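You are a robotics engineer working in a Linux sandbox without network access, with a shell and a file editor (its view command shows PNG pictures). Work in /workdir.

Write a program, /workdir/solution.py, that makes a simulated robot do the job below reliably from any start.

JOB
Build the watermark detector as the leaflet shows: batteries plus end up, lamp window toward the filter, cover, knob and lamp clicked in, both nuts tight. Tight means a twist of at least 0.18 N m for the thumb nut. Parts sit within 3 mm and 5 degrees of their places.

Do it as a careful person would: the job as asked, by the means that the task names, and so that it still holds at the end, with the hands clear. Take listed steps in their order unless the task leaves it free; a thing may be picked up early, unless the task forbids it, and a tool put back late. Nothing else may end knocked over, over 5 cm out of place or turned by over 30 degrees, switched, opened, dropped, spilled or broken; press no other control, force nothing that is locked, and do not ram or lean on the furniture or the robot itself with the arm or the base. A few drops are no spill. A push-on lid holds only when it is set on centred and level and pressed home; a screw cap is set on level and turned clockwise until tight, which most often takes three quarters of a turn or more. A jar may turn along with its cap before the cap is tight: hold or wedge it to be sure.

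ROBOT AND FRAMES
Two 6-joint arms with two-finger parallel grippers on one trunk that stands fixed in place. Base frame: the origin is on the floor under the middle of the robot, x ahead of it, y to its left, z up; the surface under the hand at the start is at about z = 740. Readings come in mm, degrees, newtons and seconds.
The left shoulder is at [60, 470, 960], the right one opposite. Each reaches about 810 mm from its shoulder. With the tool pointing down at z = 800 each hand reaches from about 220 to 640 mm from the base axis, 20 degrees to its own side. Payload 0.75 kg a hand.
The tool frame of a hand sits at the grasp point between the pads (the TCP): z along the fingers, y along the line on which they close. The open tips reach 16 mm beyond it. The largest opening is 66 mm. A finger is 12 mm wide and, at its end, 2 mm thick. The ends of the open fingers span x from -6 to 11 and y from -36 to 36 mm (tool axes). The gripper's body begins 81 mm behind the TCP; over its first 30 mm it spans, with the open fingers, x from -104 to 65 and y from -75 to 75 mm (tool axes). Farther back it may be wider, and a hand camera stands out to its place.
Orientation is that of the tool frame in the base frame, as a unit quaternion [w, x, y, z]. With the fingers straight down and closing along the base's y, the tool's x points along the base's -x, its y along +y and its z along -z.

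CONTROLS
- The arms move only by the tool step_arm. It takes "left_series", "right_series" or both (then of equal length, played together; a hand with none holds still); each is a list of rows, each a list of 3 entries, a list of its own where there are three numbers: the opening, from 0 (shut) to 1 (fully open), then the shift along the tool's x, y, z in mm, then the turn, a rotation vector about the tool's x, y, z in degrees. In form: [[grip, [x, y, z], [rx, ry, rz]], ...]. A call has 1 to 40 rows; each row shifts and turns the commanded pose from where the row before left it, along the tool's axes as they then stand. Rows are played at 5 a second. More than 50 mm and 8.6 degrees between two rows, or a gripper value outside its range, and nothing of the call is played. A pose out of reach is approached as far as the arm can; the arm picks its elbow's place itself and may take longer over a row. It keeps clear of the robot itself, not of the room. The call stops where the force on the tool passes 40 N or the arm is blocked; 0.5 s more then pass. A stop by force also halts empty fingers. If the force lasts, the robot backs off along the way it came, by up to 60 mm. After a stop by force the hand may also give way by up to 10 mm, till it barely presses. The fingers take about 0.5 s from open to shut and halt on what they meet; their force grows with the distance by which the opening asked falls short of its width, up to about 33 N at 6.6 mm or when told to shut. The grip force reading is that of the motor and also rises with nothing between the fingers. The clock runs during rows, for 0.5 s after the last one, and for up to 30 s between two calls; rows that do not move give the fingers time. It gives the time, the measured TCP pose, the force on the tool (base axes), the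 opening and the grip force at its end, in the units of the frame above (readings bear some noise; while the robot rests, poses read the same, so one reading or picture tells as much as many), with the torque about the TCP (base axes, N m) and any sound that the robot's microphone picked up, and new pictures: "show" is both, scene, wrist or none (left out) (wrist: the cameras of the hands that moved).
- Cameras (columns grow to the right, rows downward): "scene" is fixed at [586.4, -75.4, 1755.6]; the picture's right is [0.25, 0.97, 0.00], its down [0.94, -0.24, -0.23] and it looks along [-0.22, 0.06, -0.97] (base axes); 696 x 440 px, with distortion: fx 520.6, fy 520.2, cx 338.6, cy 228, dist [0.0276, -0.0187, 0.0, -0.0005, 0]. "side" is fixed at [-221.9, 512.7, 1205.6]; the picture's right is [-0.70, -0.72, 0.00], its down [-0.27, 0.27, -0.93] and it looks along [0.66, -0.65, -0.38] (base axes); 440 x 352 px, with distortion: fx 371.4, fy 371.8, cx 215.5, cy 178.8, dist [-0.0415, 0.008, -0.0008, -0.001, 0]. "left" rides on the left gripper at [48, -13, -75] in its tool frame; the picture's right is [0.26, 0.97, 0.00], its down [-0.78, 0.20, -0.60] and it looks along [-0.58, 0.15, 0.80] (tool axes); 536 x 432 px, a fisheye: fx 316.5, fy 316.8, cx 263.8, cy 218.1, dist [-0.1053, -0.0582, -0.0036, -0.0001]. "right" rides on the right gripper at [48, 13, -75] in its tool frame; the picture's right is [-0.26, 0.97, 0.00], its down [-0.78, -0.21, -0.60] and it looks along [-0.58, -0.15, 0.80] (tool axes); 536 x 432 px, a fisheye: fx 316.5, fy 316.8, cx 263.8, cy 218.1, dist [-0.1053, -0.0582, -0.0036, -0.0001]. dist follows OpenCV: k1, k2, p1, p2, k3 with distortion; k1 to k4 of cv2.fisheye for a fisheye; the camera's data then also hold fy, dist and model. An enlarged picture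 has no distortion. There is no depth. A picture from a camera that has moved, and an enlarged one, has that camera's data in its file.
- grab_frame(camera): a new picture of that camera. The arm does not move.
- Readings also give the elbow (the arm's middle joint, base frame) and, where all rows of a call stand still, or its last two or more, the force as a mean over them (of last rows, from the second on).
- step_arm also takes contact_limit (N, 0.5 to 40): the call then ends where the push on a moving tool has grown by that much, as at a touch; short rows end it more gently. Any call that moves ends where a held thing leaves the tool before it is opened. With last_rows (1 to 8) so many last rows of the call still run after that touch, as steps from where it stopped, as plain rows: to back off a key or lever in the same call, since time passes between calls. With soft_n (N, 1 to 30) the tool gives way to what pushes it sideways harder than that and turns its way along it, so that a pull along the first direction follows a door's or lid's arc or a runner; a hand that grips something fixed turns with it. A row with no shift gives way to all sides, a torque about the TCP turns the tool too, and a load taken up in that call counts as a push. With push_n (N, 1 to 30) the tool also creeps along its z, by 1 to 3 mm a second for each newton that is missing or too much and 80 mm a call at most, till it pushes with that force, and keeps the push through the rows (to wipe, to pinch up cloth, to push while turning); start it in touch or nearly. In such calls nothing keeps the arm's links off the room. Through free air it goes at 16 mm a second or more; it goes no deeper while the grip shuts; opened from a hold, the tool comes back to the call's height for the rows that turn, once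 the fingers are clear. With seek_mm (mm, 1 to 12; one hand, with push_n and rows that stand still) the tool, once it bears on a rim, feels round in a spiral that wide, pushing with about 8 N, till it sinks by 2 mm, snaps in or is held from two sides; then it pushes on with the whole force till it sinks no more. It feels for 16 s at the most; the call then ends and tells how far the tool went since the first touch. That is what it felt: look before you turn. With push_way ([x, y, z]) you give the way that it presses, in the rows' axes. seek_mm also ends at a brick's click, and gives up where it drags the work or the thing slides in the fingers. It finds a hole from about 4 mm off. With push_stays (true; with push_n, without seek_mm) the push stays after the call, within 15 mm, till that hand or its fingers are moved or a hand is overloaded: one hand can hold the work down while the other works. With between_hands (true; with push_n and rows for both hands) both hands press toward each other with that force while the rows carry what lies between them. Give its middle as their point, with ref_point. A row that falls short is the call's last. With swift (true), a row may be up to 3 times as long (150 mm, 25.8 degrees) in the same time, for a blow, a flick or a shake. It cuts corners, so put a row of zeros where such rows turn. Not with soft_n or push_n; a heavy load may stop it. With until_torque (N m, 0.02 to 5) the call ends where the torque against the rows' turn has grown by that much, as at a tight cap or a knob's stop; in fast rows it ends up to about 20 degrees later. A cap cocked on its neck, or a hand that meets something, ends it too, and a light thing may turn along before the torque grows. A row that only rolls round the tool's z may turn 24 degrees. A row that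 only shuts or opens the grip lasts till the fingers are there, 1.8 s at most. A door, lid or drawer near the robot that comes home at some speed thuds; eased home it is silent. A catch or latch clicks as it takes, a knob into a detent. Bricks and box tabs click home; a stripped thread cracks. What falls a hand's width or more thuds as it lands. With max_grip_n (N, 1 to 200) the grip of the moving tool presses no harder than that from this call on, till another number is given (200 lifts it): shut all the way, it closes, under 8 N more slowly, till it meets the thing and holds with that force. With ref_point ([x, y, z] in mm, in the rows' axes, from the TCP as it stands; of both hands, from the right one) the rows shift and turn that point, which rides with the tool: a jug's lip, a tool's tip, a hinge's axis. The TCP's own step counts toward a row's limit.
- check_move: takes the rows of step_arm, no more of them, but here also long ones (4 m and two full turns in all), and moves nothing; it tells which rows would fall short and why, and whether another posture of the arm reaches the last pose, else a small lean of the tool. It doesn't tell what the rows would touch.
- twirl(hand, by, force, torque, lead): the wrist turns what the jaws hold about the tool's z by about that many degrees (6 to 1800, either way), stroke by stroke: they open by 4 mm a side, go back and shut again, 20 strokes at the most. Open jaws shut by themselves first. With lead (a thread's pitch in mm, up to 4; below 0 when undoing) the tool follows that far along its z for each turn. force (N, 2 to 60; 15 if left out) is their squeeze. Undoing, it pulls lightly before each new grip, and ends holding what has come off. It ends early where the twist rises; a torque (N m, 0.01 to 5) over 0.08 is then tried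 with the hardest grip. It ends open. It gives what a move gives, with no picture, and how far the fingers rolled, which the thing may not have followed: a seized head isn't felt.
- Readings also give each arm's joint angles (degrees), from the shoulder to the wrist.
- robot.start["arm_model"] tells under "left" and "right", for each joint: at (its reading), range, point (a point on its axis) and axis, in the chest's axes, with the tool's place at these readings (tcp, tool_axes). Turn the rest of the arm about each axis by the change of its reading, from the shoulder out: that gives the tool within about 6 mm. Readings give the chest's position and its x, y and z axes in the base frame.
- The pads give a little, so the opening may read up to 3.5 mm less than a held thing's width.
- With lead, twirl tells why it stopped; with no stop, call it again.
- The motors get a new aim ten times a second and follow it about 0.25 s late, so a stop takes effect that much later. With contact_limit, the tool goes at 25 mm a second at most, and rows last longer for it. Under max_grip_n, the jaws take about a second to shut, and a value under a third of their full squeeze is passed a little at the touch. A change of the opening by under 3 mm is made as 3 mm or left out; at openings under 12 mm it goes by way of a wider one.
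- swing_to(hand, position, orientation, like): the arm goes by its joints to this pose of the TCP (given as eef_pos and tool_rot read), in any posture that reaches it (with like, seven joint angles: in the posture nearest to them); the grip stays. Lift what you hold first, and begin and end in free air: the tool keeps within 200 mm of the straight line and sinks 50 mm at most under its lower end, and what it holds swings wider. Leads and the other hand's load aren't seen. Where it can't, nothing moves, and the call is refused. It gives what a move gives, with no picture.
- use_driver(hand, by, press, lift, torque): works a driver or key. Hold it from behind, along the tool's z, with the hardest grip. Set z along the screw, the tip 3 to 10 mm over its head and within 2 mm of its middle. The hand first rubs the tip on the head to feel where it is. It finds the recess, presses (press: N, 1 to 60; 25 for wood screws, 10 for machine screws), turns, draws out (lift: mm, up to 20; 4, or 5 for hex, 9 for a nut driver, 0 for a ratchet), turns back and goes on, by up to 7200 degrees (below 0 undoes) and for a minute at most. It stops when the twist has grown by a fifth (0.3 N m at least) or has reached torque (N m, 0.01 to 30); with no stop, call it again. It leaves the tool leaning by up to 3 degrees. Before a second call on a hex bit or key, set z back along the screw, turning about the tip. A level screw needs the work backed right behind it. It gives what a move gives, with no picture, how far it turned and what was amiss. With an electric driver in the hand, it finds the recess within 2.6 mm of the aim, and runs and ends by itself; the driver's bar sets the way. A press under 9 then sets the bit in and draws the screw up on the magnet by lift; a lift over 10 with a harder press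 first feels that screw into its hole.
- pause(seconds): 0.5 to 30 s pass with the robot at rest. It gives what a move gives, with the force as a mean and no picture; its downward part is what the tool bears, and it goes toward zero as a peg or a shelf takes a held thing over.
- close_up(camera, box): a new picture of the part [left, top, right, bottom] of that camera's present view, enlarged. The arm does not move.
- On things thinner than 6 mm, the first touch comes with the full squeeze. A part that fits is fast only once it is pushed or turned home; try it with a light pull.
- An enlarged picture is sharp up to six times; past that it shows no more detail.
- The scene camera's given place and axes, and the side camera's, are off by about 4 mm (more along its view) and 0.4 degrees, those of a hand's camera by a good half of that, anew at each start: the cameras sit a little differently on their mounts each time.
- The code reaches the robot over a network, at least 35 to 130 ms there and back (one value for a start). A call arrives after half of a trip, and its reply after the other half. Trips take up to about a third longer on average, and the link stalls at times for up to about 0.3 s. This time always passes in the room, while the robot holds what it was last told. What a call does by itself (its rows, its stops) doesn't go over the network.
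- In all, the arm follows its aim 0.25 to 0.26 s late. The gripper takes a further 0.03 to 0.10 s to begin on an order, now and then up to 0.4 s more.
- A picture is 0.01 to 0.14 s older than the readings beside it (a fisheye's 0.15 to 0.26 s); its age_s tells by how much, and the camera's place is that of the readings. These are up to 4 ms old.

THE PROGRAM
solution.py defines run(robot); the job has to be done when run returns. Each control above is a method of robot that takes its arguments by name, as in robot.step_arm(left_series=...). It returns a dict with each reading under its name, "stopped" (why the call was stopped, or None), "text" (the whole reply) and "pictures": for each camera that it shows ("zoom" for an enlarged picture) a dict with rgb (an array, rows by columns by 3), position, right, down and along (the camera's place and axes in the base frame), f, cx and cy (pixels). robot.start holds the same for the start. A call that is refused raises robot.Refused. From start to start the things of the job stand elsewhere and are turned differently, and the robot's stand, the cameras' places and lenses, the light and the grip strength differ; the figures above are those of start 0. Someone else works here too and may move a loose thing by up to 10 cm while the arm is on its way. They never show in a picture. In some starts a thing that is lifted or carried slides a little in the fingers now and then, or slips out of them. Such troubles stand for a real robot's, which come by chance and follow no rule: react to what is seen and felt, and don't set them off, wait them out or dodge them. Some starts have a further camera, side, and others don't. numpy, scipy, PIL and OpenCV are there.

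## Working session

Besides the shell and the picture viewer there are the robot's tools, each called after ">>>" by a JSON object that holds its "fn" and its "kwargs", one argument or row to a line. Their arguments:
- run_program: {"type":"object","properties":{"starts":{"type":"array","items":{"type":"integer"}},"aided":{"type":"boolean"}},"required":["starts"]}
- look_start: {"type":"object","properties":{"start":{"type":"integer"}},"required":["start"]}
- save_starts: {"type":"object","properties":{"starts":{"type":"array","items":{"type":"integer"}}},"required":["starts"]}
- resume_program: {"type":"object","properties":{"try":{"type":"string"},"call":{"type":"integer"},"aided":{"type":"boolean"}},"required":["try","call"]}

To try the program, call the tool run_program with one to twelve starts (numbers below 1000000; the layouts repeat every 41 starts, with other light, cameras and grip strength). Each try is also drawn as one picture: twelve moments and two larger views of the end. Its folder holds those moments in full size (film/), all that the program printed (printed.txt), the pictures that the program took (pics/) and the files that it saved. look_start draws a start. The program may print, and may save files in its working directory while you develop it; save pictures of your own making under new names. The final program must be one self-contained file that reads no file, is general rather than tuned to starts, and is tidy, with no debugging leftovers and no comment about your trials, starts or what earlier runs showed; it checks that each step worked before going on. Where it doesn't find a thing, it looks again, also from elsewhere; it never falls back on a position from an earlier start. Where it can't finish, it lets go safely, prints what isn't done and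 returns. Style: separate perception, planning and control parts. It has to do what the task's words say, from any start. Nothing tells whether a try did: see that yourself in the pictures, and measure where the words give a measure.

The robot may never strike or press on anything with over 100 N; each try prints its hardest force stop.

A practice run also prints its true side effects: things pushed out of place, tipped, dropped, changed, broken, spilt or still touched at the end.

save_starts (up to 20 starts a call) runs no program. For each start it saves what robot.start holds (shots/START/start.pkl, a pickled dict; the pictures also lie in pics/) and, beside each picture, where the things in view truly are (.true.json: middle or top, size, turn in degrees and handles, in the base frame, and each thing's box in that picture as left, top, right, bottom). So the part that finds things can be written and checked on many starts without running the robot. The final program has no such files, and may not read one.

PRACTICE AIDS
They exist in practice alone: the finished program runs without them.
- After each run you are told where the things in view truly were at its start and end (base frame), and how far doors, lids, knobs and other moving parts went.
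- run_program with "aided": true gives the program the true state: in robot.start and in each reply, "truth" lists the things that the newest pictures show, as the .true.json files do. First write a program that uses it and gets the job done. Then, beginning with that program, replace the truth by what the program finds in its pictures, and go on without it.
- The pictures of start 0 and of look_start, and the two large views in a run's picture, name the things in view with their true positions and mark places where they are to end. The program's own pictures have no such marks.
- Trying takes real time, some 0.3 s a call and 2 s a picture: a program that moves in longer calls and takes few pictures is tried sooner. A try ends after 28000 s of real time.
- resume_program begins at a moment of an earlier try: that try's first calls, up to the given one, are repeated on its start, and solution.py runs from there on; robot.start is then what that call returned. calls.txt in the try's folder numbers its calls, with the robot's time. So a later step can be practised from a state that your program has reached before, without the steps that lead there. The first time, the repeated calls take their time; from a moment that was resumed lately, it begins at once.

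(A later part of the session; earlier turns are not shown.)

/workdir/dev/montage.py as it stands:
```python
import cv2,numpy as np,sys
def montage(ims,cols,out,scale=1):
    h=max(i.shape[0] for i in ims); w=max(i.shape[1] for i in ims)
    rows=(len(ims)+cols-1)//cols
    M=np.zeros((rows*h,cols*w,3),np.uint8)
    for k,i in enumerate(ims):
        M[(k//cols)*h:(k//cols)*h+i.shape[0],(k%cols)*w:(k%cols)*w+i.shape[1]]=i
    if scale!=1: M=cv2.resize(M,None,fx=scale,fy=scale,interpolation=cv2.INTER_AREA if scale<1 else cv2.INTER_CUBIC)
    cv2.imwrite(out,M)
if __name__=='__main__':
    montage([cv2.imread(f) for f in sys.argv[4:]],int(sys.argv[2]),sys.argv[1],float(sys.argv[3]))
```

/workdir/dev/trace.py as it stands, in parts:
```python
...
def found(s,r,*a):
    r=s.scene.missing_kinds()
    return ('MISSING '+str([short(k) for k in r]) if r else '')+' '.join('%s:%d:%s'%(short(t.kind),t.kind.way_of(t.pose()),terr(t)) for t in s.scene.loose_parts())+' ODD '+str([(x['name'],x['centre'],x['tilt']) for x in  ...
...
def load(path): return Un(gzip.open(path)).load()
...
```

View /workdir/runs/028_start40/film.png

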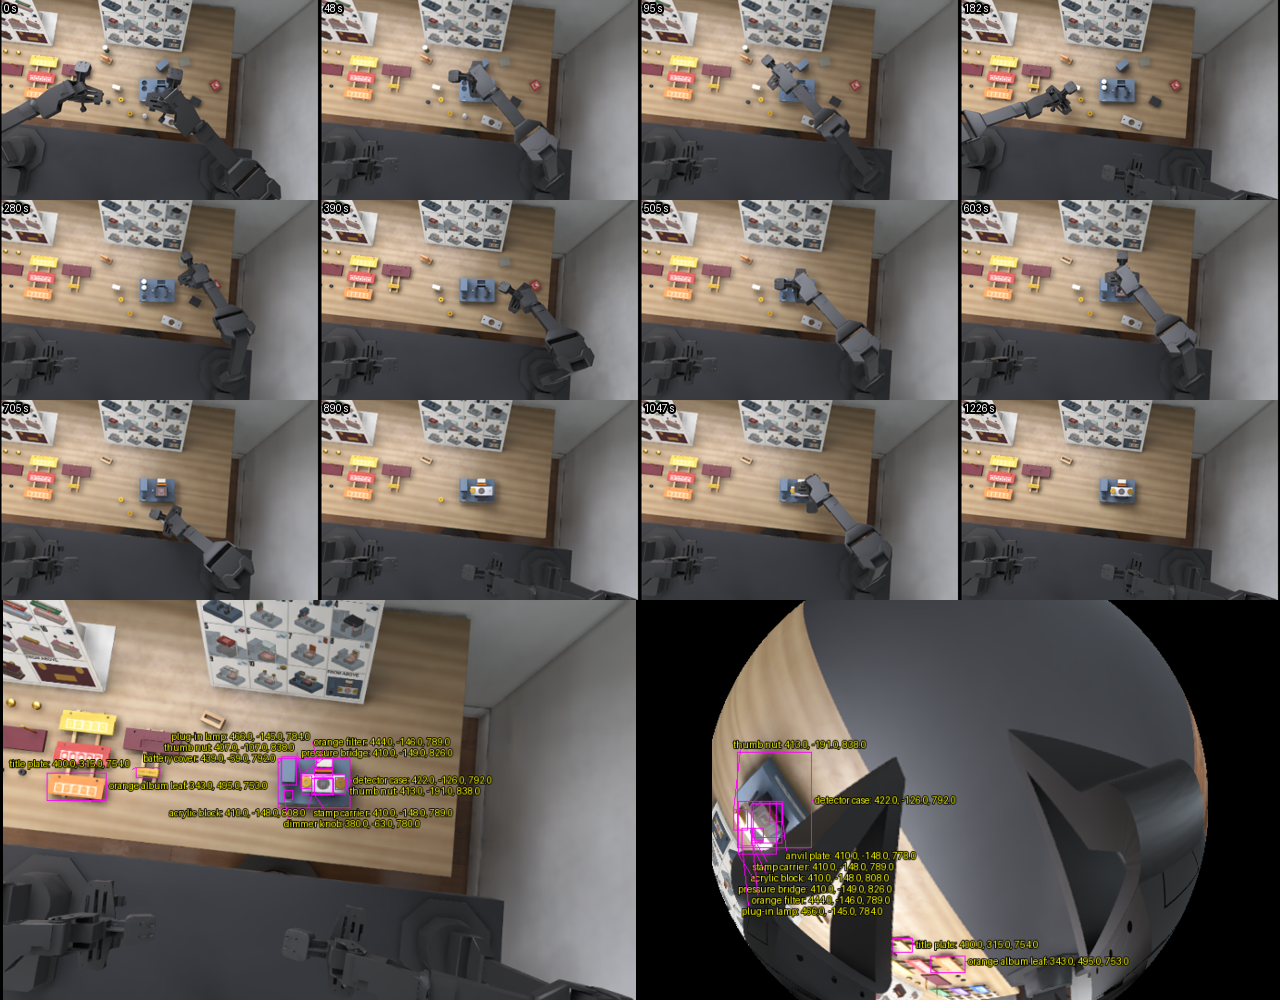

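```bash
cd /workdir; cat runs/028_start184/pics/022_left.json | head -c 900; echo; sed -n 300,325p src/c_models.py; grep -n "def battery" -A22 src/c_models.py
```

```text
{"position": [318.5, 196.9, 1020.9], "right": [0.5117, 0.857, -0.0618], "down": [0.5594, -0.2776, 0.781], "along": [0.6521, -0.4342, -0.6215], "f": 316.5, "cx": 263.8, "cy": 218.1, "fy": 316.8, "dist": [-0.1053, -0.0582, -0.0036, -0.0001], "model": "fisheye", "age_s": 0.238}
    mouth: float
    seat: float
    clicks: bool = False

    def at(self, height):
        return shift(self.x, self.y, height)


# The steps of the leaflet, in its order.
SOCKETS = [
    Socket(BATTERY, -66, 36, DECK, 18),
    Socket(BATTERY, -66, 6, DECK, 18),
    Socket(KNOB, -66, -38, SHAFT_TOP, DECK, clicks=True),
    Socket(COVER, -66, 21, 66, DECK, clicks=True),
    Socket(ANVIL, 22, -14, BRACKET_TOP, DECK),
    Socket(CARRIER, 22, -14, BRACKET_TOP, 44),
    Socket(BLOCK, 22, -14, BRACKET_TOP, 54),
    Socket(FILTER, 22, 20, DECK, 18),
    Socket(LAMP, 22, 42, DECK, 18, clicks=True),
    Socket(BRIDGE, 22, -14, STUD_TOP, 82),
    Socket(NUT, -20, -14, STUD_TOP, 91),
    Socket(NUT, 64, -14, STUD_TOP, 91),
]
STUDS = [socket for socket in SOCKETS if socket.kind is NUT]


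159:def battery_shape():
160-    shape = Shape().rod(13, 0, 48).circle(13, 0).circle(13, 34.7).circle(13, 48).circle(3.2, 50)
161-    shape.paint_round("green", 13, (8, 30)).paint_round("yellow", 13, [42])
162-    return shape.paint_ends("grey", 6, 0, 48)
163-
164-
165-def knob_shape():
166-    shape = Shape().rod(11, 0, 15.2).circle(10.9, 0.3).circle(10.9, 15.2).circle(3.5, 0)
167-    return shape.paint_ends("dark", 5, 0, 16).paint_round("dark", 11, [8])
168-
169-
170-def nut_shape():
171-    shape = Shape().rod(13.5, 3, 14).circle(13.5, 3).circle(13.6, 14).circle(3.1, 14)
172-    shape.circle(3.1, 0).circle(8, 0).bulk(ring(8, 12), 0, 3)
173-    return shape.paint_ends("brass", 6.5, 3, 14).paint_round("brass", 13.5, [8])
174-
175-
176-def cover_shape():
177-    return Shape().box(34, 64, 40).outline(centred(29, 59), 0).paint_box("blue", (34, 64, 40))
178-
179-
180-def carrier_shape():
181-    shape = Shape().box(54, 44, 10).paint_box("red", (54, 44, 10))
```

```bash
cd /workdir; cat > dev/batt.py <<'E'
"""batt.py run start:x,y ... : best hand picture of both battery tops (cover's end position given)"""
import sys,glob,json,cv2,numpy as np
run=sys.argv[1]; tiles=[]
for a in sys.argv[2:]:
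    s,p=a.split(':'); P=np.array([*map(float,p.split(',')),806.])
    best=(-1,None,None)
    for f in sorted(glob.glob(f'runs/{run}_start{s}/pics/*_left.json')+glob.glob(f'runs/{run}_start{s}/pics/*_right.json')):
        n=int(f.split('/')[-1].split('_')[0])
        if not 90<n<480: continue
        c=json.load(open(f)); v=np.array([c['right'],c['down'],c['along']])@(P-c['position'])
        d=np.linalg.norm(v)
        if v[2]<40 or d>210: continue
        u=cv2.fisheye.projectPoints(v.reshape(1,1,3),np.zeros(3),np.zeros(3),np.array([[c['f'],0,c['cx']],[0,c['fy'],c['cy']],[0,0,1]]),np.array(c['dist']))[0].ravel()
        if not(40<u[0]<496 and 20<u[1]<300): continue
        im=cv2.imread(f[:-5]+'.png'); r=int(c['f']*55/d)
        t=cv2.resize(cv2.getRectSubPix(im,(2*r,2*r),tuple(map(float,u))),(280,280),interpolation=cv2.INTER_CUBIC)
        h=cv2.cvtColor(t[50:230,50:230],cv2.COLOR_BGR2HSV)
        m=((h[...,1]<35)&(h[...,2]>150)).astype(np.uint8); m=cv2.morphologyEx(m,cv2.MORPH_OPEN,cv2.getStructuringElement(2,(25,25)))
        st=cv2.connectedComponentsWithStats(m)[2][1:,4]; st=np.sort(st[st<4500])[::-1]
        sc=(st[1] if len(st)>1 else 0)+m.sum()*.01
        if sc>best[0]: best=(sc,t,n)
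    t=best[1] if best[1] is not None else np.zeros((280,280,3),np.uint8)
    cv2.putText(t,f'{s} #{best[2]}',(4,20),0,.6,(0,255,255),2); tiles.append(t)
while len(tiles)%5: tiles.append(tiles[0]*0)
cv2.imwrite('view/batt.png',np.vstack([np.hstack(tiles[i:i+5]) for i in range(0,len(tiles),5)]))
E
python3 dev/batt.py 028 40:439,-59 140:404,-88 151:316,82 162:403,-197 173:490,-155 184:378,83 195:341,28 206:397,94 217:515,-233 228:328,78
```

```text
(no output)
```

View /workdir/view/batt.png

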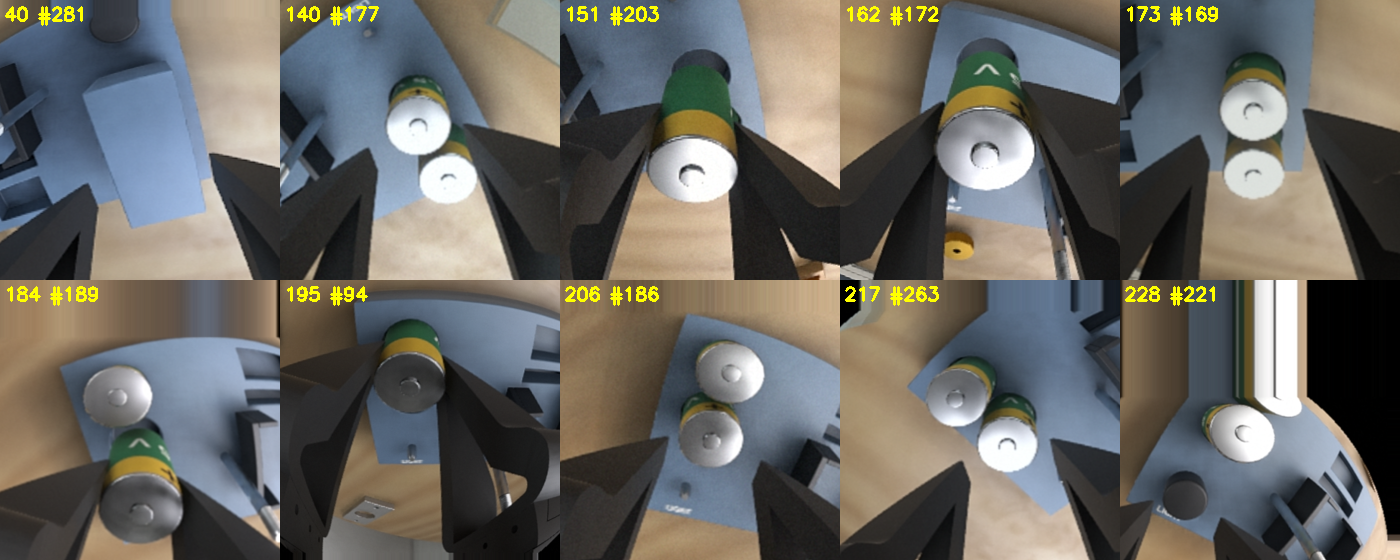

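```bash
cd /workdir; cat > dev/batt2.py <<'E'
"""batt2.py run start:x,y ... : last picture of each of the first visits at the battery wells"""
import sys,glob,json,cv2,numpy as np
run=sys.argv[1]; rows=[]; S=170; N=7
for a in sys.argv[2:]:
    s,p=a.split(':'); P=np.array([*map(float,p.split(',')),806.]); found=[]
    fs=glob.glob(f'runs/{run}_start{s}/pics/*_left.json')+glob.glob(f'runs/{run}_start{s}/pics/*_right.json')
    for f in sorted(fs,key=lambda f:int(f.split('/')[-1].split('_')[0])):
        n=int(f.split('/')[-1].split('_')[0])
        c=json.load(open(f)); v=np.array([c['right'],c['down'],c['along']])@(P-c['position']); d=np.linalg.norm(v)
        if n<50 or v[2]<40 or d>190: continue
        u=cv2.fisheye.projectPoints(v.reshape(1,1,3),np.zeros(3),np.zeros(3),np.array([[c['f'],0,c['cx']],[0,c['fy'],c['cy']],[0,0,1]]),np.array(c['dist']))[0].ravel()
        if not(150<u[0]<400 and 60<u[1]<330): continue
        if found and n-found[-1][0]<22: found.pop()
        found.append((n,f,u,int(c['f']*55/d)))
    tiles=[]
    for n,f,u,r in found[:N]:
        t=cv2.resize(cv2.getRectSubPix(cv2.imread(f[:-5]+'.png'),(2*r,2*r),tuple(map(float,u))),(S,S),interpolation=cv2.INTER_AREA)
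        cv2.putText(t,f'{s} #{n}',(4,16),0,.5,(0,255,255),2); tiles.append(t)
    rows.append(np.hstack(tiles+[np.zeros((S,S,3),np.uint8)]*(N-len(tiles))))
cv2.imwrite('view/batt2.png',np.vstack(rows))
E
python3 dev/batt2.py 028 40:439,-59 151:316,82 162:403,-197 195:341,28 228:328,78
```

```text
(no output)
```

View /workdir/view/batt2.png

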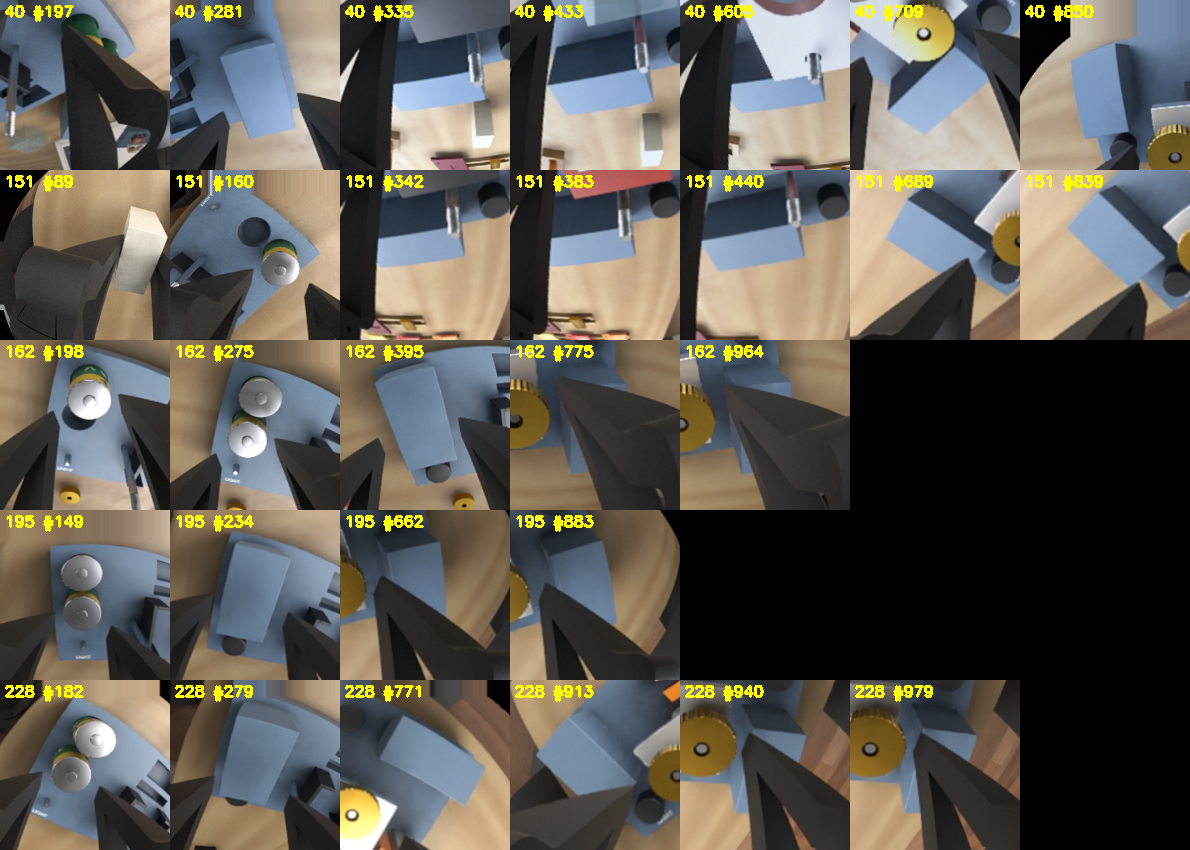

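```bash
cd /workdir; sed -n 30,150p runs/028_start184/calls.txt | awk '{printf "%s:%s:%s ", $1,$2,substr($4,1,5)}'; echo; ls runs/028_start184/pics/*scene.png | head -8; python3 dev/montage.py view/m184.png 2 1.0 $(ls runs/028_start184/pics/*scene.png | sed -n 2,5p)
```

```text
30:47.6:step_ 31:48.8:pause 32:48.9:grab_ 33:54.0:step_ 34:55.1:pause 35:55.2:grab_ 36:60.6:step_ 37:61.5:swing 38:65.6:step_ 39:66.7:pause 40:66.8:grab_ 41:69.0:step_ 42:71.6:step_ 43:72.7:pause 44:72.8:grab_ 45:74.1:step_ 46:74.9:step_ 47:76.2:step_ 48:76.3:grab_ 49:79.8:step_ 50:80.6:step_ 51:81.8:step_ 52:84.9:step_ 53:86.0:pause 54:86.1:grab_ 55:97.2:step_ 56:98.3:pause 57:98.4:grab_ 58:100.6:step_ 59:102.4:step_ 60:103.6:pause 61:103.7:grab_ 62:105.2:step_ 63:106.4:step_ 64:108.4:step_ 65:109.5:pause 66:109.6:grab_ 67:110.2:grab_ 68:113.4:step_ 69:114.5:pause 70:114.6:grab_ 71:116.4:step_ 72:117.5:pause 73:117.6:grab_ 74:118.6:step_ 75:119.5:step_ 76:120.3:step_ 77:121.2:step_ 78:122.0:step_ 79:122.8:step_ 80:123.8:step_ 81:124.7:step_ 82:125.7:step_ 83:126.8:pause 84:126.9:grab_ 85:128.5:step_ 86:129.6:step_ 87:130.4:step_ 88:131.5:pause 89:131.6:grab_ 90:132.6:step_ 91:133.8:step_ 92:136.1:step_ 93:137.2:pause 94:137.3:grab_ 95:140.6:step_ 96:142.8:step_ 97:146.3:step_ 98:146.4:grab_ 99:148.2:close 100:148.6:close 101:149.0:close 102:149.3:close 103:149.8:close 104:150.1:close 105:150.5:close 106:150.9:close 107:151.3:close 108:151.8:close 109:152.6:close 110:154.9:grab_ 111:156.6:close 112:157.1:close 113:157.5:close 114:157.8:close 115:158.3:close 116:158.7:close 117:159.1:close 118:159.5:close 119:159.9:close 120:160.3:close 121:161.1:close 122:161.6:close 123:164.1:swing 124:168.4:step_ 125:169.5:pause 126:169.7:grab_ 127:180.9:step_ 128:182.1:pause 129:182.2:grab_ 130:184.4:step_ 131:186.2:step_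 132:187.4:pause 133:187.5:grab_ 134:189.1:step_ 135:191.1:step_ 136:192.2:pause 137:192.5:grab_ 138:193.1:grab_ 139:202.8:step_ 140:208.4:step_ 141:209.6:pause 142:209.7:grab_ 143:211.9:step_ 144:213.0:step_ 145:213.8:step_ 146:214.8:step_ 147:216.8:step_ 148:217.9:pause 149:218.1:grab_ 150:221.5:step_ 
runs/028_start184/pics/000_scene.png
runs/028_start184/pics/003_scene.png
runs/028_start184/pics/059_scene.png
runs/028_start184/pics/082_scene.png
runs/028_start184/pics/118_scene.png
runs/028_start184/pics/130_scene.png
runs/028_start184/pics/161_scene.png
runs/028_start184/pics/186_scene.png
```

View /workdir/view/m184.png

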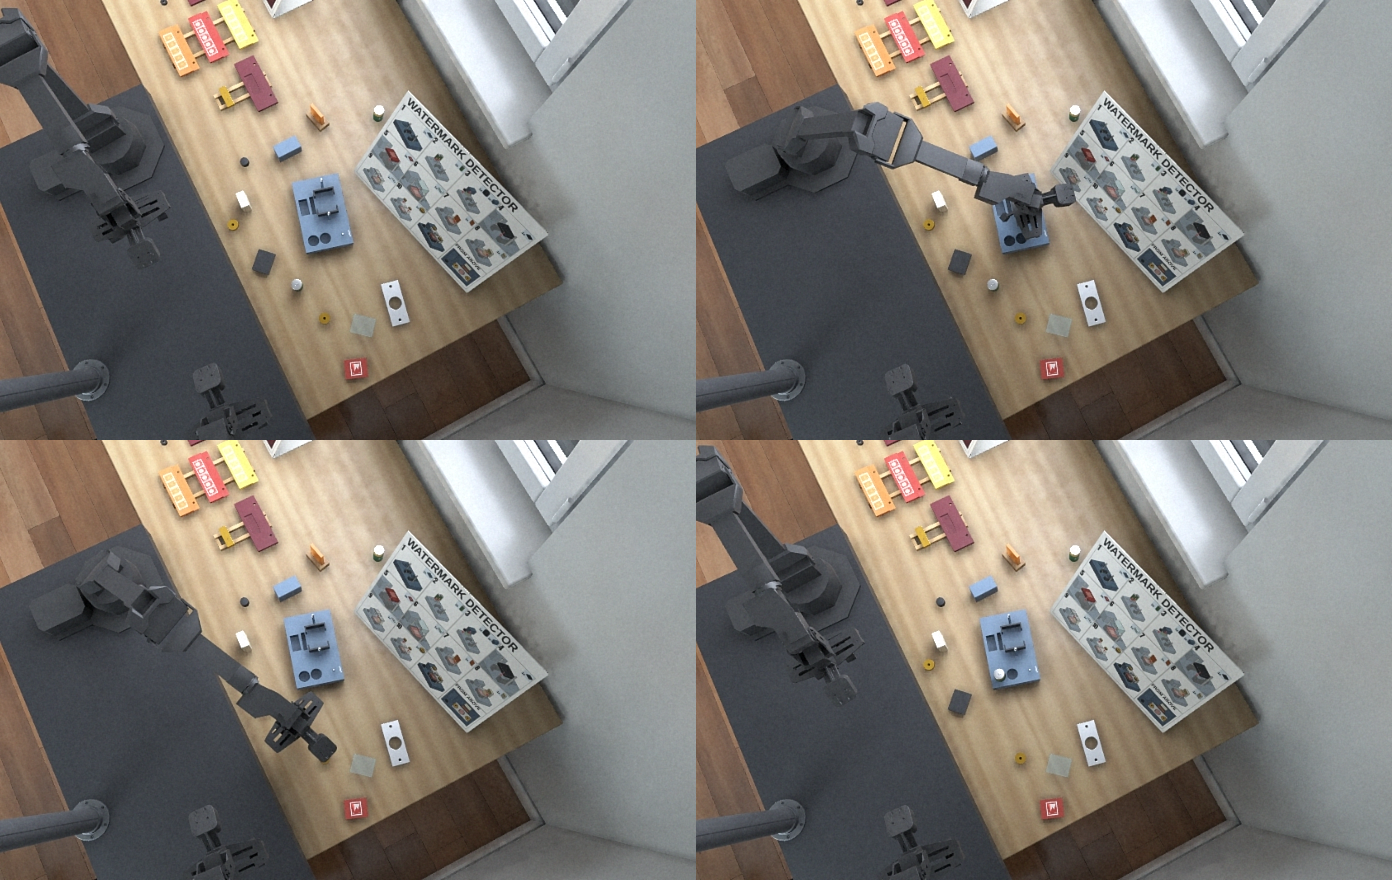

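```bash
cd /workdir; cat src/e_survey.py
```

```text
# ======================================================================================
# Perception: finding the kit on the table
# ======================================================================================

MAP_CORNER, MAP_SIZE = np.array([-100.0, -700.0]), np.array([1100, 1400])
CELL = 2
LEAST_SCORE, SURE_SCORE = 0.45, 0.7
ANYWHERE, LEANING = on_table(200, 4), [4, 4, 9, 12, 12, 5]


def fill(grid, corners, value, cell=1):
    """Paints the convex hull of some table points into a map."""
    sixteenths = np.rint((corners[:, :2] - MAP_CORNER)[:, ::-1] * 16 / cell).astype(np.int32)
    return cv2.fillConvexPoly(grid, cv2.convexHull(sixteenths), value, shift=4)


def look_up(grid, points, cell=1):
    cells = np.rint((points[..., :2] - MAP_CORNER) / cell).astype(int)
    return grid[cells[..., 0].clip(0, grid.shape[0] - 1), cells[..., 1].clip(0, grid.shape[1] - 1)]


def disc(radius):
    return cv2.getStructuringElement(cv2.MORPH_ELLIPSE, (2 * radius + 1,) * 2)


def closed(mask, radius):
    return cv2.morphologyEx(mask, cv2.MORPH_CLOSE, disc(radius))


def opened(mask, radius):
    return cv2.morphologyEx(mask, cv2.MORPH_OPEN, disc(radius))


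def blobs(mask):
    """The middle and the area of each patch of a mask."""
    contours, _ = cv2.findContours(closed(mask, 2), cv2.RETR_EXTERNAL, cv2.CHAIN_APPROX_NONE)
    sums = [cv2.moments(cv2.convexHull(contour)) for contour in contours]
    return [(np.array([m["m01"], m["m10"]]) / m["m00"] * CELL + MAP_CORNER, m["m00"] * CELL**2)
            for m in sums if m["m00"] > 20]


def thick_spots(mask):
    """The middle and the radius of each thick place of a mask."""
    depth = cv2.distanceTransform(closed(mask, 9), cv2.DIST_L2, 5)
    crowd = cv2.GaussianBlur(mask.astype(np.float32), (0, 0), 14)
    weight = cv2.GaussianBlur(depth, (0, 0), 2) + 6 * crowd
    cells = np.argwhere((weight == cv2.dilate(weight, disc(6))) & (depth > 1.9))
    return [(cell * CELL + MAP_CORNER, depth[tuple(cell)] * CELL) for cell in cells]


def table_edge(tones, seen, first, last):
    """The row between two rows of a top view at which the table begins."""
    steps = (tones[4:] - tones[:-4])[first:last]
    known = (seen[4:] & seen[:-4])[first:last]
    jumps = [np.linalg.norm(np.median(step[ok], axis=0) * [3, 3, 1]) if ok.sum() > 30 else 0
             for step, ok in zip(steps, known)]
    strong = np.flatnonzero(np.array(jumps) > max(0.1, 0.5 * max(jumps)))
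    return first + (strong[-1] + 2 if len(strong) else 0)


def wood_field(tones, usable):
    """The smooth run of the wood's tone over a top view."""
    samples, some = tones[::4, ::4], usable[::4, ::4]
    if some.sum() < 50:
        return np.r_[WOOD_HUE, WOOD_LIGHT]
    x = np.linspace(-1, 1, some.shape[0]).clip(-0.5, 0.45)[:, None]
    y = np.linspace(-1, 1, some.shape[1]).clip(-0.8, 0.8)
    terms = np.stack([x**i * y**k for i in range(3) for k in range(5 - i)], axis=-1)
    misses = samples[some] - np.median(samples[some], axis=0)
    for scale in (0.3, 0.2, 0.15, 0.1, 0.07, 0.05, 0.04):
        weights = 1 / (1 + ((misses * [1, 1, 0.3] / scale) ** 2).sum(axis=1, keepdims=True))
        factors = np.linalg.lstsq(terms[some] * weights, samples[some] * weights, rcond=1e-3)[0]
        misses = samples[some] - terms[some] @ factors
    return cv2.resize((terms @ factors).astype(np.float32), usable.shape[::-1])


class TopView:
    """A picture laid flat on the table top: where the table is, and where it is bare."""

    def __init__(self, view, table=None):
        self.eye = view.camera.pose()[:3, 3]
        x, y = np.indices(MAP_SIZE // CELL) * CELL + MAP_CORNER[:, None, None]
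        strips = np.split(np.c_[x.ravel(), y.ravel(), np.full(x.size, TABLE)], 10)
        pixels = np.float32([view.project(strip) for strip in strips]).reshape(*x.shape, 2)
        self.seen = view.valid[view.cells(pixels)]
        rgb = cv2.remap(view.image, pixels, None, cv2.INTER_LINEAR)
        tones, self.table = tones_of(rgb), table
        if table is None:
            self.table = np.zeros(x.shape, np.uint8)
            near = table_edge(tones, self.seen & (abs(y) < 400), 110, 215)
            beyond = self.seen & (x > x[near, 0]) & (x < 700)
            right = table_edge(tones.transpose(1, 0, 2), beyond.T, 0, 200)
            self.table[near:, right:] = x[near:, right:] < 800
        self.colours = colours_of(rgb, wood_field(tones, self.seen & (self.table > 0) & (x < 640)))
        contrast = tones - tones_of(cv2.medianBlur(rgb.astype(np.uint8), 25))
        black = (contrast[..., 2] < -0.35) & (contrast[..., :2].sum(axis=2) < -0.03)
        self.bare = opened(self.table & self.colours["wood"] & self.seen & ~black, 1)

    def flatten(self, points):
        """Where on the table points in the air seem to lie."""
        depths = np.maximum(self.eye[2] - points[..., 2:], 20)
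        return self.eye + (points - self.eye) * (self.eye[2] - TABLE) / depths

    def raise_to(self, place, height):
        """Where a point at a height above the table is, if it seems to lie at a place on it."""
        return place + (self.eye[:2] - place) * height / (self.eye[2] - TABLE)

    def silhouette(self, bodies):
        mask = np.zeros_like(self.table)
        for body in bodies:
            for solid in body.shape.solids:
                fill(mask, self.flatten(apply(body.pose(), solid.corners)), 1, CELL)
        return mask

    def unexplained(self, bodies):
        """What lies on the table besides some bodies."""
        explained = self.bare | cv2.dilate(self.silhouette(bodies), disc(2))
        return opened(self.table & self.seen & (1 - explained), 1)

    def leaflet_pose(self):
        """The pose of the board that best parts paper from bare wood along its lower border."""
        foot = [(x, 0, 0, 1) for x in np.linspace(-200, 200, 13)]
        sides = [(210 * side, y, -side, 0) for side in (-1, 1) for y in (8, 20, 32, 44)]
        border = np.array(foot + sides, float)
        points = np.r_[border[:, :2] + 7 * border[:, 2:], border[:, :2] - 7 * border[:, 2:]]
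        points = np.c_[points, LEAFLET_SLOPE * points[:, 1].clip(0)]
        signs = np.repeat([1.0, -1.0], len(border))
        paper = cv2.GaussianBlur(self.seen * self.table - 2 * np.float32(self.bare), (0, 0), 2.5)
        places = lattice(range(500, 800, 5), range(-400, 400, 8), [0])
        best = 0.4, None
        for yaw in np.arange(-120, -59, 1.5):
            spots = self.flatten(apply(upright(0, 0, yaw, TABLE), points) + places[:, None])
            scores = (look_up(paper, spots, CELL) * signs).mean(axis=1)
            if scores.max() > best[0]:
                best = scores.max(), upright(*places[scores.argmax(), :2], yaw, TABLE)
        return best[1]


@dataclass
class Match:
    """A pose at which a kind of thing fits a view, flat on the table or else `leaning`."""
    score: float
    kind: Kind
    pose: np.ndarray
    view: View
    leaning: bool


def best_of(matches):
    return max(matches, key=lambda match: match.score, default=None)


class Finder:
    """Finds things in a view; `enlarge(point, radius)` gives a nearer view of a ball."""

    def __init__(self, scene, view, enlarge):
        self.scene, self.tracker = scene, scene.tracker
        self.view, self.enlarge, self.top = view, enlarge, TopView(view, scene.table)

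    def unexplained(self):
        """What lies on the table besides the known things, the fingers and the old clutter."""
        known = self.tracker.things + self.view.camera.chain()[1:2]
        return self.top.unexplained(known) & (1 - self.scene.clutter)

    def suppose(self, kind, pose):
        """Puts a new thing at a pose; the case, once known, is moved there with its parts."""
        known = [thing for thing in self.tracker.things if thing.kind is kind is CASE]
        thing = known[0] if known else self.tracker.add(Thing(kind, None, pose), 0)
        self.tracker.attach(thing, None, ANYWHERE, pose)
        return thing

    def sweep(self, view, thing, rest, reach):
        """Turns and shifts a thing on its support till its edges fit a view best."""
        kind, origin = thing.kind, thing.local @ inverse(rest)
        period = 360 / kind.turns if lean_of(rest) < 1 else 360
        span = np.arange(-reach, reach + 0.1, 1.5)
        steps = lattice(span, span)
        best = -1.0, thing.local
        for yaw in [0] if period < 90 else np.arange(0, period, min(6, 300 / kind.radius)):
            thing.local = origin @ turn(z=yaw) @ rest
            points, tangents = self.tracker.visible_edges(view, thing)
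            if len(points) > 16:
                stride = 1 + len(points) // 130
                edges = points[::stride], tangents[::stride]
                pixels, normals, rates, _ = self.tracker.linearise(view, thing, *edges)
                scores = view.edge_scores(pixels, normals, rates[..., :2], steps, 2.0)
                if scores.max() > best[0]:
                    best = scores.max(), shift(*steps[scores.argmax()]) @ thing.local
        thing.local = best[1]

    def score(self, view, thing, **options):
        """Fits a thing to a view, and tells how well its edges and its colours agree with it."""
        share = self.tracker.align(view, thing, **options)
        return share * (0.4 + 0.6 * self.tracker.colour_score(view, thing))

    def settle(self, view, thing, pose, leaning):
        """The match that a thing comes to from a pose. Upright and flat ones are the likeliest."""
        self.tracker.attach(thing, None, LEANING if leaning else ANYWHERE, pose)
        score = self.score(view, thing, needed=0.4, search=leaning)
        score *= 0.88 * self.scene.props_up(thing) if leaning else 1
        score *= 1 if pose[2, 2] > 0.9 else 0.93
        return Match(score, thing.kind, thing.local, view, leaning)

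    def match(self, kind, place, rest, reach, strange=None):
        """Fits a kind of thing near a place. Strange cells round its outline count against it."""
        tracker, pose = self.tracker, shift(*place) @ rest
        view = self.enlarge(apply(pose, kind.middle), kind.radius + reach + 15)
        before = tracker.snapshot()
        thing = self.suppose(kind, pose)
        self.sweep(view, thing, rest, reach)
        swept, origin, matches = tracker.snapshot(), thing.local @ inverse(rest), []
        silhouette = self.top.silhouette([thing])
        for yaw in (0, 180) if kind.turns == 1 or lean_of(rest) > 1 else (0,):
            for leaning in (False, True) if view.fisheye else (False,):
                tracker.restore(swept)
                matches.append(self.settle(view, thing, origin @ turn(z=yaw) @ rest, leaning))
        tracker.restore(before)
        best = best_of(matches)
        if strange is not None:
            border = cv2.dilate(silhouette, disc(4)) > cv2.dilate(silhouette, disc(2))
            best.score *= 1 - strange[border].sum() / (1 + border.sum())
        return best

    def adopt(self, match):
        thing = self.suppose(match.kind, match.pose)
        self.tracker.align(match.view, thing, needed=0.0, search=False)
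        self.tracker.loosen(thing, in_space(3, 4) if match.leaning else on_table(2, 0.7))
        return thing

    def still_there(self, thing):
        """Whether a known thing shows about where it was, or cannot be seen there anyway."""
        if len(self.tracker.visible_edges(self.view, thing)[0]) < 24:
            return True
        view = self.enlarge(thing.middle(), thing.kind.radius + 20)
        return self.score(view, thing, doubt=on_table(3, 2), needed=0.5) > LEAST_SCORE

    def case(self):
        """The best match for the case, or None."""
        blue = self.top.colours["blue"] & self.top.table & self.top.seen
        spots = [spot for spot, radius in thick_spots(opened(blue, 4)) if radius > 48]
        places = [(*self.top.raise_to(spot, DECK / 2), TABLE) for spot in spots]
        matches = [self.match(CASE, place, np.eye(4), 27, blue) for place in places]
        return best_of(match for match in matches if match.score > 0.4)

    def matches_at(self, spot, area, strange, tumbled):
        """The matches at a spot for the missing parts that would cover about an area, if given."""
        for kind in dict.fromkeys(self.scene.missing_kinds()):
            for rest in kind.distinct_rests()[:None if tumbled else 1]:
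                floor = STAND_FLOOR * (kind is FILTER and lean_of(rest) < 1)
                place = *self.top.raise_to(spot, floor + apply(rest, kind.middle)[2]), TABLE + floor
                silhouette = self.top.silhouette([Thing(kind, None, shift(*place) @ rest)])
                covered = silhouette.sum() * CELL**2
                if area is None or 0.7 * covered - 450 < area < 1.25 * covered + 900:
                    yield self.match(kind, place, rest, 18 if area is None else 12, strange)

    def parts(self, near, tumbled):
        """Adds the missing parts that it finds, near a point first. Returns them with scores."""
        scores = {}
        for crowded in (False, True):
            missing, strange, matches = self.scene.missing_kinds(), self.unexplained(), []
            spots = blobs(strange)
            if crowded:
                spots = [(spot, None) for spot, _ in thick_spots(strange)]
            spots.sort(key=lambda spot: np.hypot(*(spot[0] - near[:2])))
            for spot, area in spots[:len(missing) + 8]:
                sure = [match.kind for match in matches if match.score > 0.6]
                if all(sure.count(kind) >= missing.count(kind) for kind in missing):
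                    break
                if best := best_of(self.matches_at(spot, area, strange, tumbled)):
                    matches.append(best)
            for match in sorted(matches, key=lambda match: -match.score):
                silhouette = self.top.silhouette([Thing(match.kind, None, match.pose)]) > 0
                wanted = match.score > LEAST_SCORE and match.kind in self.scene.missing_kinds()
                if wanted and self.unexplained()[silhouette].mean() > 0.2:
                    scores[self.adopt(match)] = match.score
        return scores

    def rummage(self, kind, near):
        """Tries a missing part all round a point, also on top of things, and adds it if it fits."""
        matches = []
        for spot in near[:2] + lattice((0, -32, 32), (0, -32, 32)):
            floors = {self.scene.height_at(spot, radius) for radius in (0, 0.6 * kind.radius)}
            for floor, rest in itertools.product(floors, kind.distinct_rests()):
                match = self.match(kind, (*spot, floor), rest, 18)
                match.score *= self.scene.has_room(kind, match.pose)
                match.score *= 1 if floor == TABLE else 0.87
                matches.append(match)
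            if best_of(matches).score > 0.8:
                break
        if best_of(matches).score > 0.6:
            self.adopt(best_of(matches))


class Scene:
    """What is known of the table and of the things on it."""

    def __init__(self):
        self.tracker = Tracker()
        self.things, self.case = self.tracker.things, None
        self.table = self.watched = None
        self.clutter = np.zeros(MAP_SIZE // CELL, np.uint8)
        self.ground = np.full(MAP_SIZE, TABLE, np.float32)
        self.stale, self.lost_at = True, None

    def of_kind(self, kind):
        return [thing for thing in self.things if thing.kind is kind]

    def loose_parts(self):
        return [thing for thing in self.things
                if thing.parent is None and thing.kind not in (CASE, STAND, LEAFLET)]

    def fitted_parts(self):
        return [thing for thing in self.things if self.case and thing.parent is self.case]

    def missing_kinds(self):
        kinds = [socket.kind for socket in SOCKETS]
        return [kind for k, kind in enumerate(kinds)
                if kinds[:k].count(kind) >= len(self.of_kind(kind))]

    def search_centre(self):
        return self.case.middle() if self.lost_at is None else self.lost_at

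    def height_at(self, spot, radius, besides=None):
        """The highest top of the table and of the kit within a radius of a spot."""
        tops = [TABLE]
        for thing in set(self.things) - {besides, *self.of_kind(LEAFLET)}:
            for solid in thing.shape.solids:
                corners = apply(thing.pose(), solid.corners)
                outline = cv2.convexHull(corners[:, :2].astype(np.float32))
                if cv2.pointPolygonTest(outline, spot.tolist(), True) >= -radius:
                    tops.append(round(corners[:, 2].max()))
        return max(tops)

    def props_up(self, part):
        """Whether there is something near a part on which it could lean."""
        height = self.height_at(part.middle()[:2], np.linalg.norm(part.kind.size) / 2, part)
        return height > max(TABLE, part.bottom() - 5)

    def has_room(self, kind, pose):
        """Whether a part can be at a pose without its core lying in the table or in the kit."""
        inward = np.maximum(0.3, 1 - 8 / np.array(kind.size))
        core = apply(pose, kind.middle + (np.concatenate(kind.shape.points) - kind.middle) * inward)
        buried = core[:, 2] < TABLE - 1
        for thing in self.things:
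            if thing.kind is not STAND or lean_of(pose) > 5:
                for solid in thing.shape.solids:
                    buried |= solid.holds(apply(inverse(thing.pose()), core), 0)
        return buried.mean() < 0.05

    def lose(self, part):
        """Forgets a part that is no longer where it was."""
        self.stale, self.lost_at = True, part.middle()
        self.tracker.remove(part)

    def is_seated(self, part, seat):
        pose = inverse(self.case.pose() @ seat) @ part.pose()
        twisted = not part.kind.is_round and abs(yaw_of(pose)) > 4
        near = np.hypot(*pose[:2, 3]) < 2.5 and abs(pose[2, 3]) < 3.2
        return near and lean_of(pose) < 8 and not twisted

    def chart(self, top):
        """Takes the table's outline from an overview, and whatever else is there as an obstacle."""
        self.table, self.watched = top.table, top.table & top.seen
        others = opened(top.unexplained(self.things), 3)
        if not self.missing_kinds() and not self.clutter.any():
            self.clutter = cv2.dilate(others, disc(3))
        others = np.kron(cv2.dilate(others, disc(6)), np.ones((CELL, CELL), np.float32))
        self.ground = TABLE + CLUTTER_HEIGHT * others
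        self.ground[:int(TRUNK_FRONT - MAP_CORNER[0])] = TRUNK_TOP

    def doubt(self, part):
        """Makes an obstacle of all the table to which a missing part may have been moved."""
        around = np.zeros_like(self.ground)
        fill(around, ring(100 + part.kind.radius, 24) + part.middle()[:2], part.top())
        fill(around, apply(self.case.pose(), np.c_[centred(220, 156), np.zeros(4)]), 0)
        self.ground, self.stale = np.maximum(self.ground, around), True


class Eyes:
    """Keeps the scene up to date from the robot's cameras."""

    def __init__(self, robot, scene):
        self.robot, self.scene, self.tracker = robot, scene, scene.tracker
        picture = robot.start["pictures"]["scene"]
        pose = shift(*picture["position"])
        axes = np.c_[picture["right"], picture["down"], picture["along"]]
        pose[:3, :3] = Rotation.from_matrix(axes).as_matrix()
        self.camera = self.tracker.add(Frame(None, pose), [8, 8, 0, 0, 0, 0.5])
        self.overview, self.enlargements = None, []

    def enlarge(self, point, radius):
        """An enlarged view of the scene camera that holds a ball, as far as the overview does."""
        size = np.array(self.overview.valid.shape[::-1])
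        scale = self.overview.focal[0] / apply(inverse(self.camera.pose()), point)[2]
        middle = self.overview.project(point)[0]
        low, high = [(middle + sign * radius * scale).clip(2, size - 2) for sign in (-1, 1)]
        for box, view in self.enlargements:
            if (box[:2] <= low).all() and (high <= box[2:]).all():
                return view
        half = size / 2 * np.clip(max(0.5, 2.2 * radius / size[1]) * scale, 1 / 6, 0.9)
        box = np.tile(middle.clip(half + 1, size - half - 1), 2) + np.r_[-half, half]
        reply = self.robot.close_up(camera="scene", box=box.tolist())
        view = View(reply["pictures"]["zoom"], self.camera)
        self.enlargements = self.enlargements[-5:] + [(box, view)]
        return view

    def take_overview(self):
        reply = self.robot.grab_frame(camera="scene")
        self.overview, self.enlargements = View(reply["pictures"]["scene"], self.camera), []
        return self.overview

    def survey(self):
        """Looks over the table from above. Returns the finds that need a nearer look."""
        scene, tracker = self.scene, self.tracker
        finder = Finder(scene, self.take_overview(), self.enlarge)
        leaflet, untouched = finder.top.leaflet_pose(), scene.case is None
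        if leaflet is not None:
            for thing in scene.of_kind(LEAFLET):
                tracker.remove(thing)
            tracker.add(Thing(LEAFLET, None, leaflet), on_table(5, 1))
        if untouched or not finder.still_there(scene.case):
            match = finder.case()
            if match is None:
                raise Trouble("the case is not in sight")
            scene.case = finder.adopt(match)
        for part in scene.loose_parts():
            if not finder.still_there(part):
                scene.lose(part)
        if untouched:
            for part in finder.parts(scene.search_centre(), tumbled=False):
                part.oriented = part.kind is not LAMP
        finds = finder.parts(scene.search_centre(), tumbled=True)
        self.add_stand(finds)
        scene.chart(finder.top)
        return [part for part in finds if finds[part] < SURE_SCORE or part.kind.way_of(part.pose())]

    def add_stand(self, finds):
        """Reckons with a stand under an upright filter, though a new find may be without it."""
        for part in set(self.scene.of_kind(FILTER)) & set(self.scene.loose_parts()):
            if lean_of(part.pose()) < 5:
                self.tracker.loosen(part, [0, 0, STAND_FLOOR * (part in finds), 0, 0, 0])
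                offsets = [stand.middle() - part.middle() for stand in self.scene.of_kind(STAND)]
                if all(np.hypot(*offset[:2]) > 20 for offset in offsets):
                    stand = Thing(STAND, None, shift(z=-STAND_FLOOR) @ part.pose())
                    self.tracker.add(stand, on_table(8, 2))

    def seek(self, hand, picture, near, thorough):
        """Looks for the missing parts in a hand's picture, near a point first."""
        self.look(hand, picture)
        view = View(picture, hand.camera)
        finder = Finder(self.scene, view, lambda point, radius: view)
        if thorough:
            for kind in self.scene.missing_kinds():
                finder.rummage(kind, near)
        finder.parts(near, tumbled=True)
        self.add_stand(self.scene.loose_parts())

    def glance(self):
        """The things in whose places the scene camera now sees bare wood."""
        top, gone = TopView(self.take_overview(), self.scene.table), []
        for thing in self.scene.loose_parts() + [self.scene.case]:
            covered = cv2.erode(top.silhouette([thing]), disc(2)) > 0
            if top.bare[covered].sum() > 4 + covered.sum() * (0.2 if thing.kind is CASE else 0.6):
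                gone.append(thing)
        return gone

    def orient(self, view, part):
        """Flips a part's model so that its mark is where a view shows it, or else is hidden."""
        before, poses, votes = self.tracker.snapshot(), part.kind.flips(part.local), []
        for pose in poses:
            part.local = pose
            self.tracker.align(view, part, in_space(1.5, 1), 0.3)
            votes.append(self.tracker.mark_vote(view, part))
            self.tracker.restore(before)
        part.local = poses[np.argmax(votes)]
        part.oriented = 1 in votes or any(votes) and part.kind.turns > 1

    def look(self, hand, picture, focus=None):
        """Corrects all in a hand's picture. Returns what it shows; a held part may be hidden."""
        scene, tracker, view = self.scene, self.tracker, View(picture, hand.camera)
        tracker.renew_play(hand)
        if not any(thing.parent is hand for thing in scene.things):
            tracker.align(view, hand, needed=0.7)
        seen, riders = set(), [part for part in scene.fitted_parts() if part is not focus]
        for doubt in (on_table(0.3, 0.1), on_table(6, 3)):
            if not seen and tracker.align(view, scene.case, doubt, 0.68, riders=riders):
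                seen.add(scene.case)
        for thing in scene.loose_parts() + scene.of_kind(STAND):
            distance = np.linalg.norm(thing.middle() - hand.camera.pose()[:3, 3])
            if thing is not focus and distance < 330:
                tracker.align(view, thing, on_table(0.3, 0.3), 0.75)
        if focus not in (None, scene.case):
            if focus.parent is hand and not tracker.edges_in(view, [focus]):
                seen.add(focus)
            elif any(tracker.align(view, focus, *terms) for terms in self.doubts_about(focus)):
                seen.add(focus)
                if not focus.oriented and focus.parent is not scene.case:
                    self.orient(view, focus)
        return seen

    def doubts_about(self, part):
        """The doubts within which a part is sought in turn, each with the share of edges needed."""
        if part.parent is self.scene.case:
            return [([0.3, 0.3, 0.7 if part.kind is NUT else 0.1, 0.1, 0.1, 0.3], 0.6)]
        if part.parent:
            firm, slid = [0.2, 0.2, 0.2, 0.5, 1.0, 0.5], [3, 1.5, 3, 4, 9, 5]
            return [(firm, 0.82), (slid, 0.9), (firm, 0.68), (slid, 0.6)]
        if part.lies_flat():
            return [(on_table(1, 1), 0.7), (on_table(7, 10), 0.6), (LEANING, 0.85)]
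        return [(in_space(1, 2), 0.7), (in_space(4, 10), 0.6)]
```

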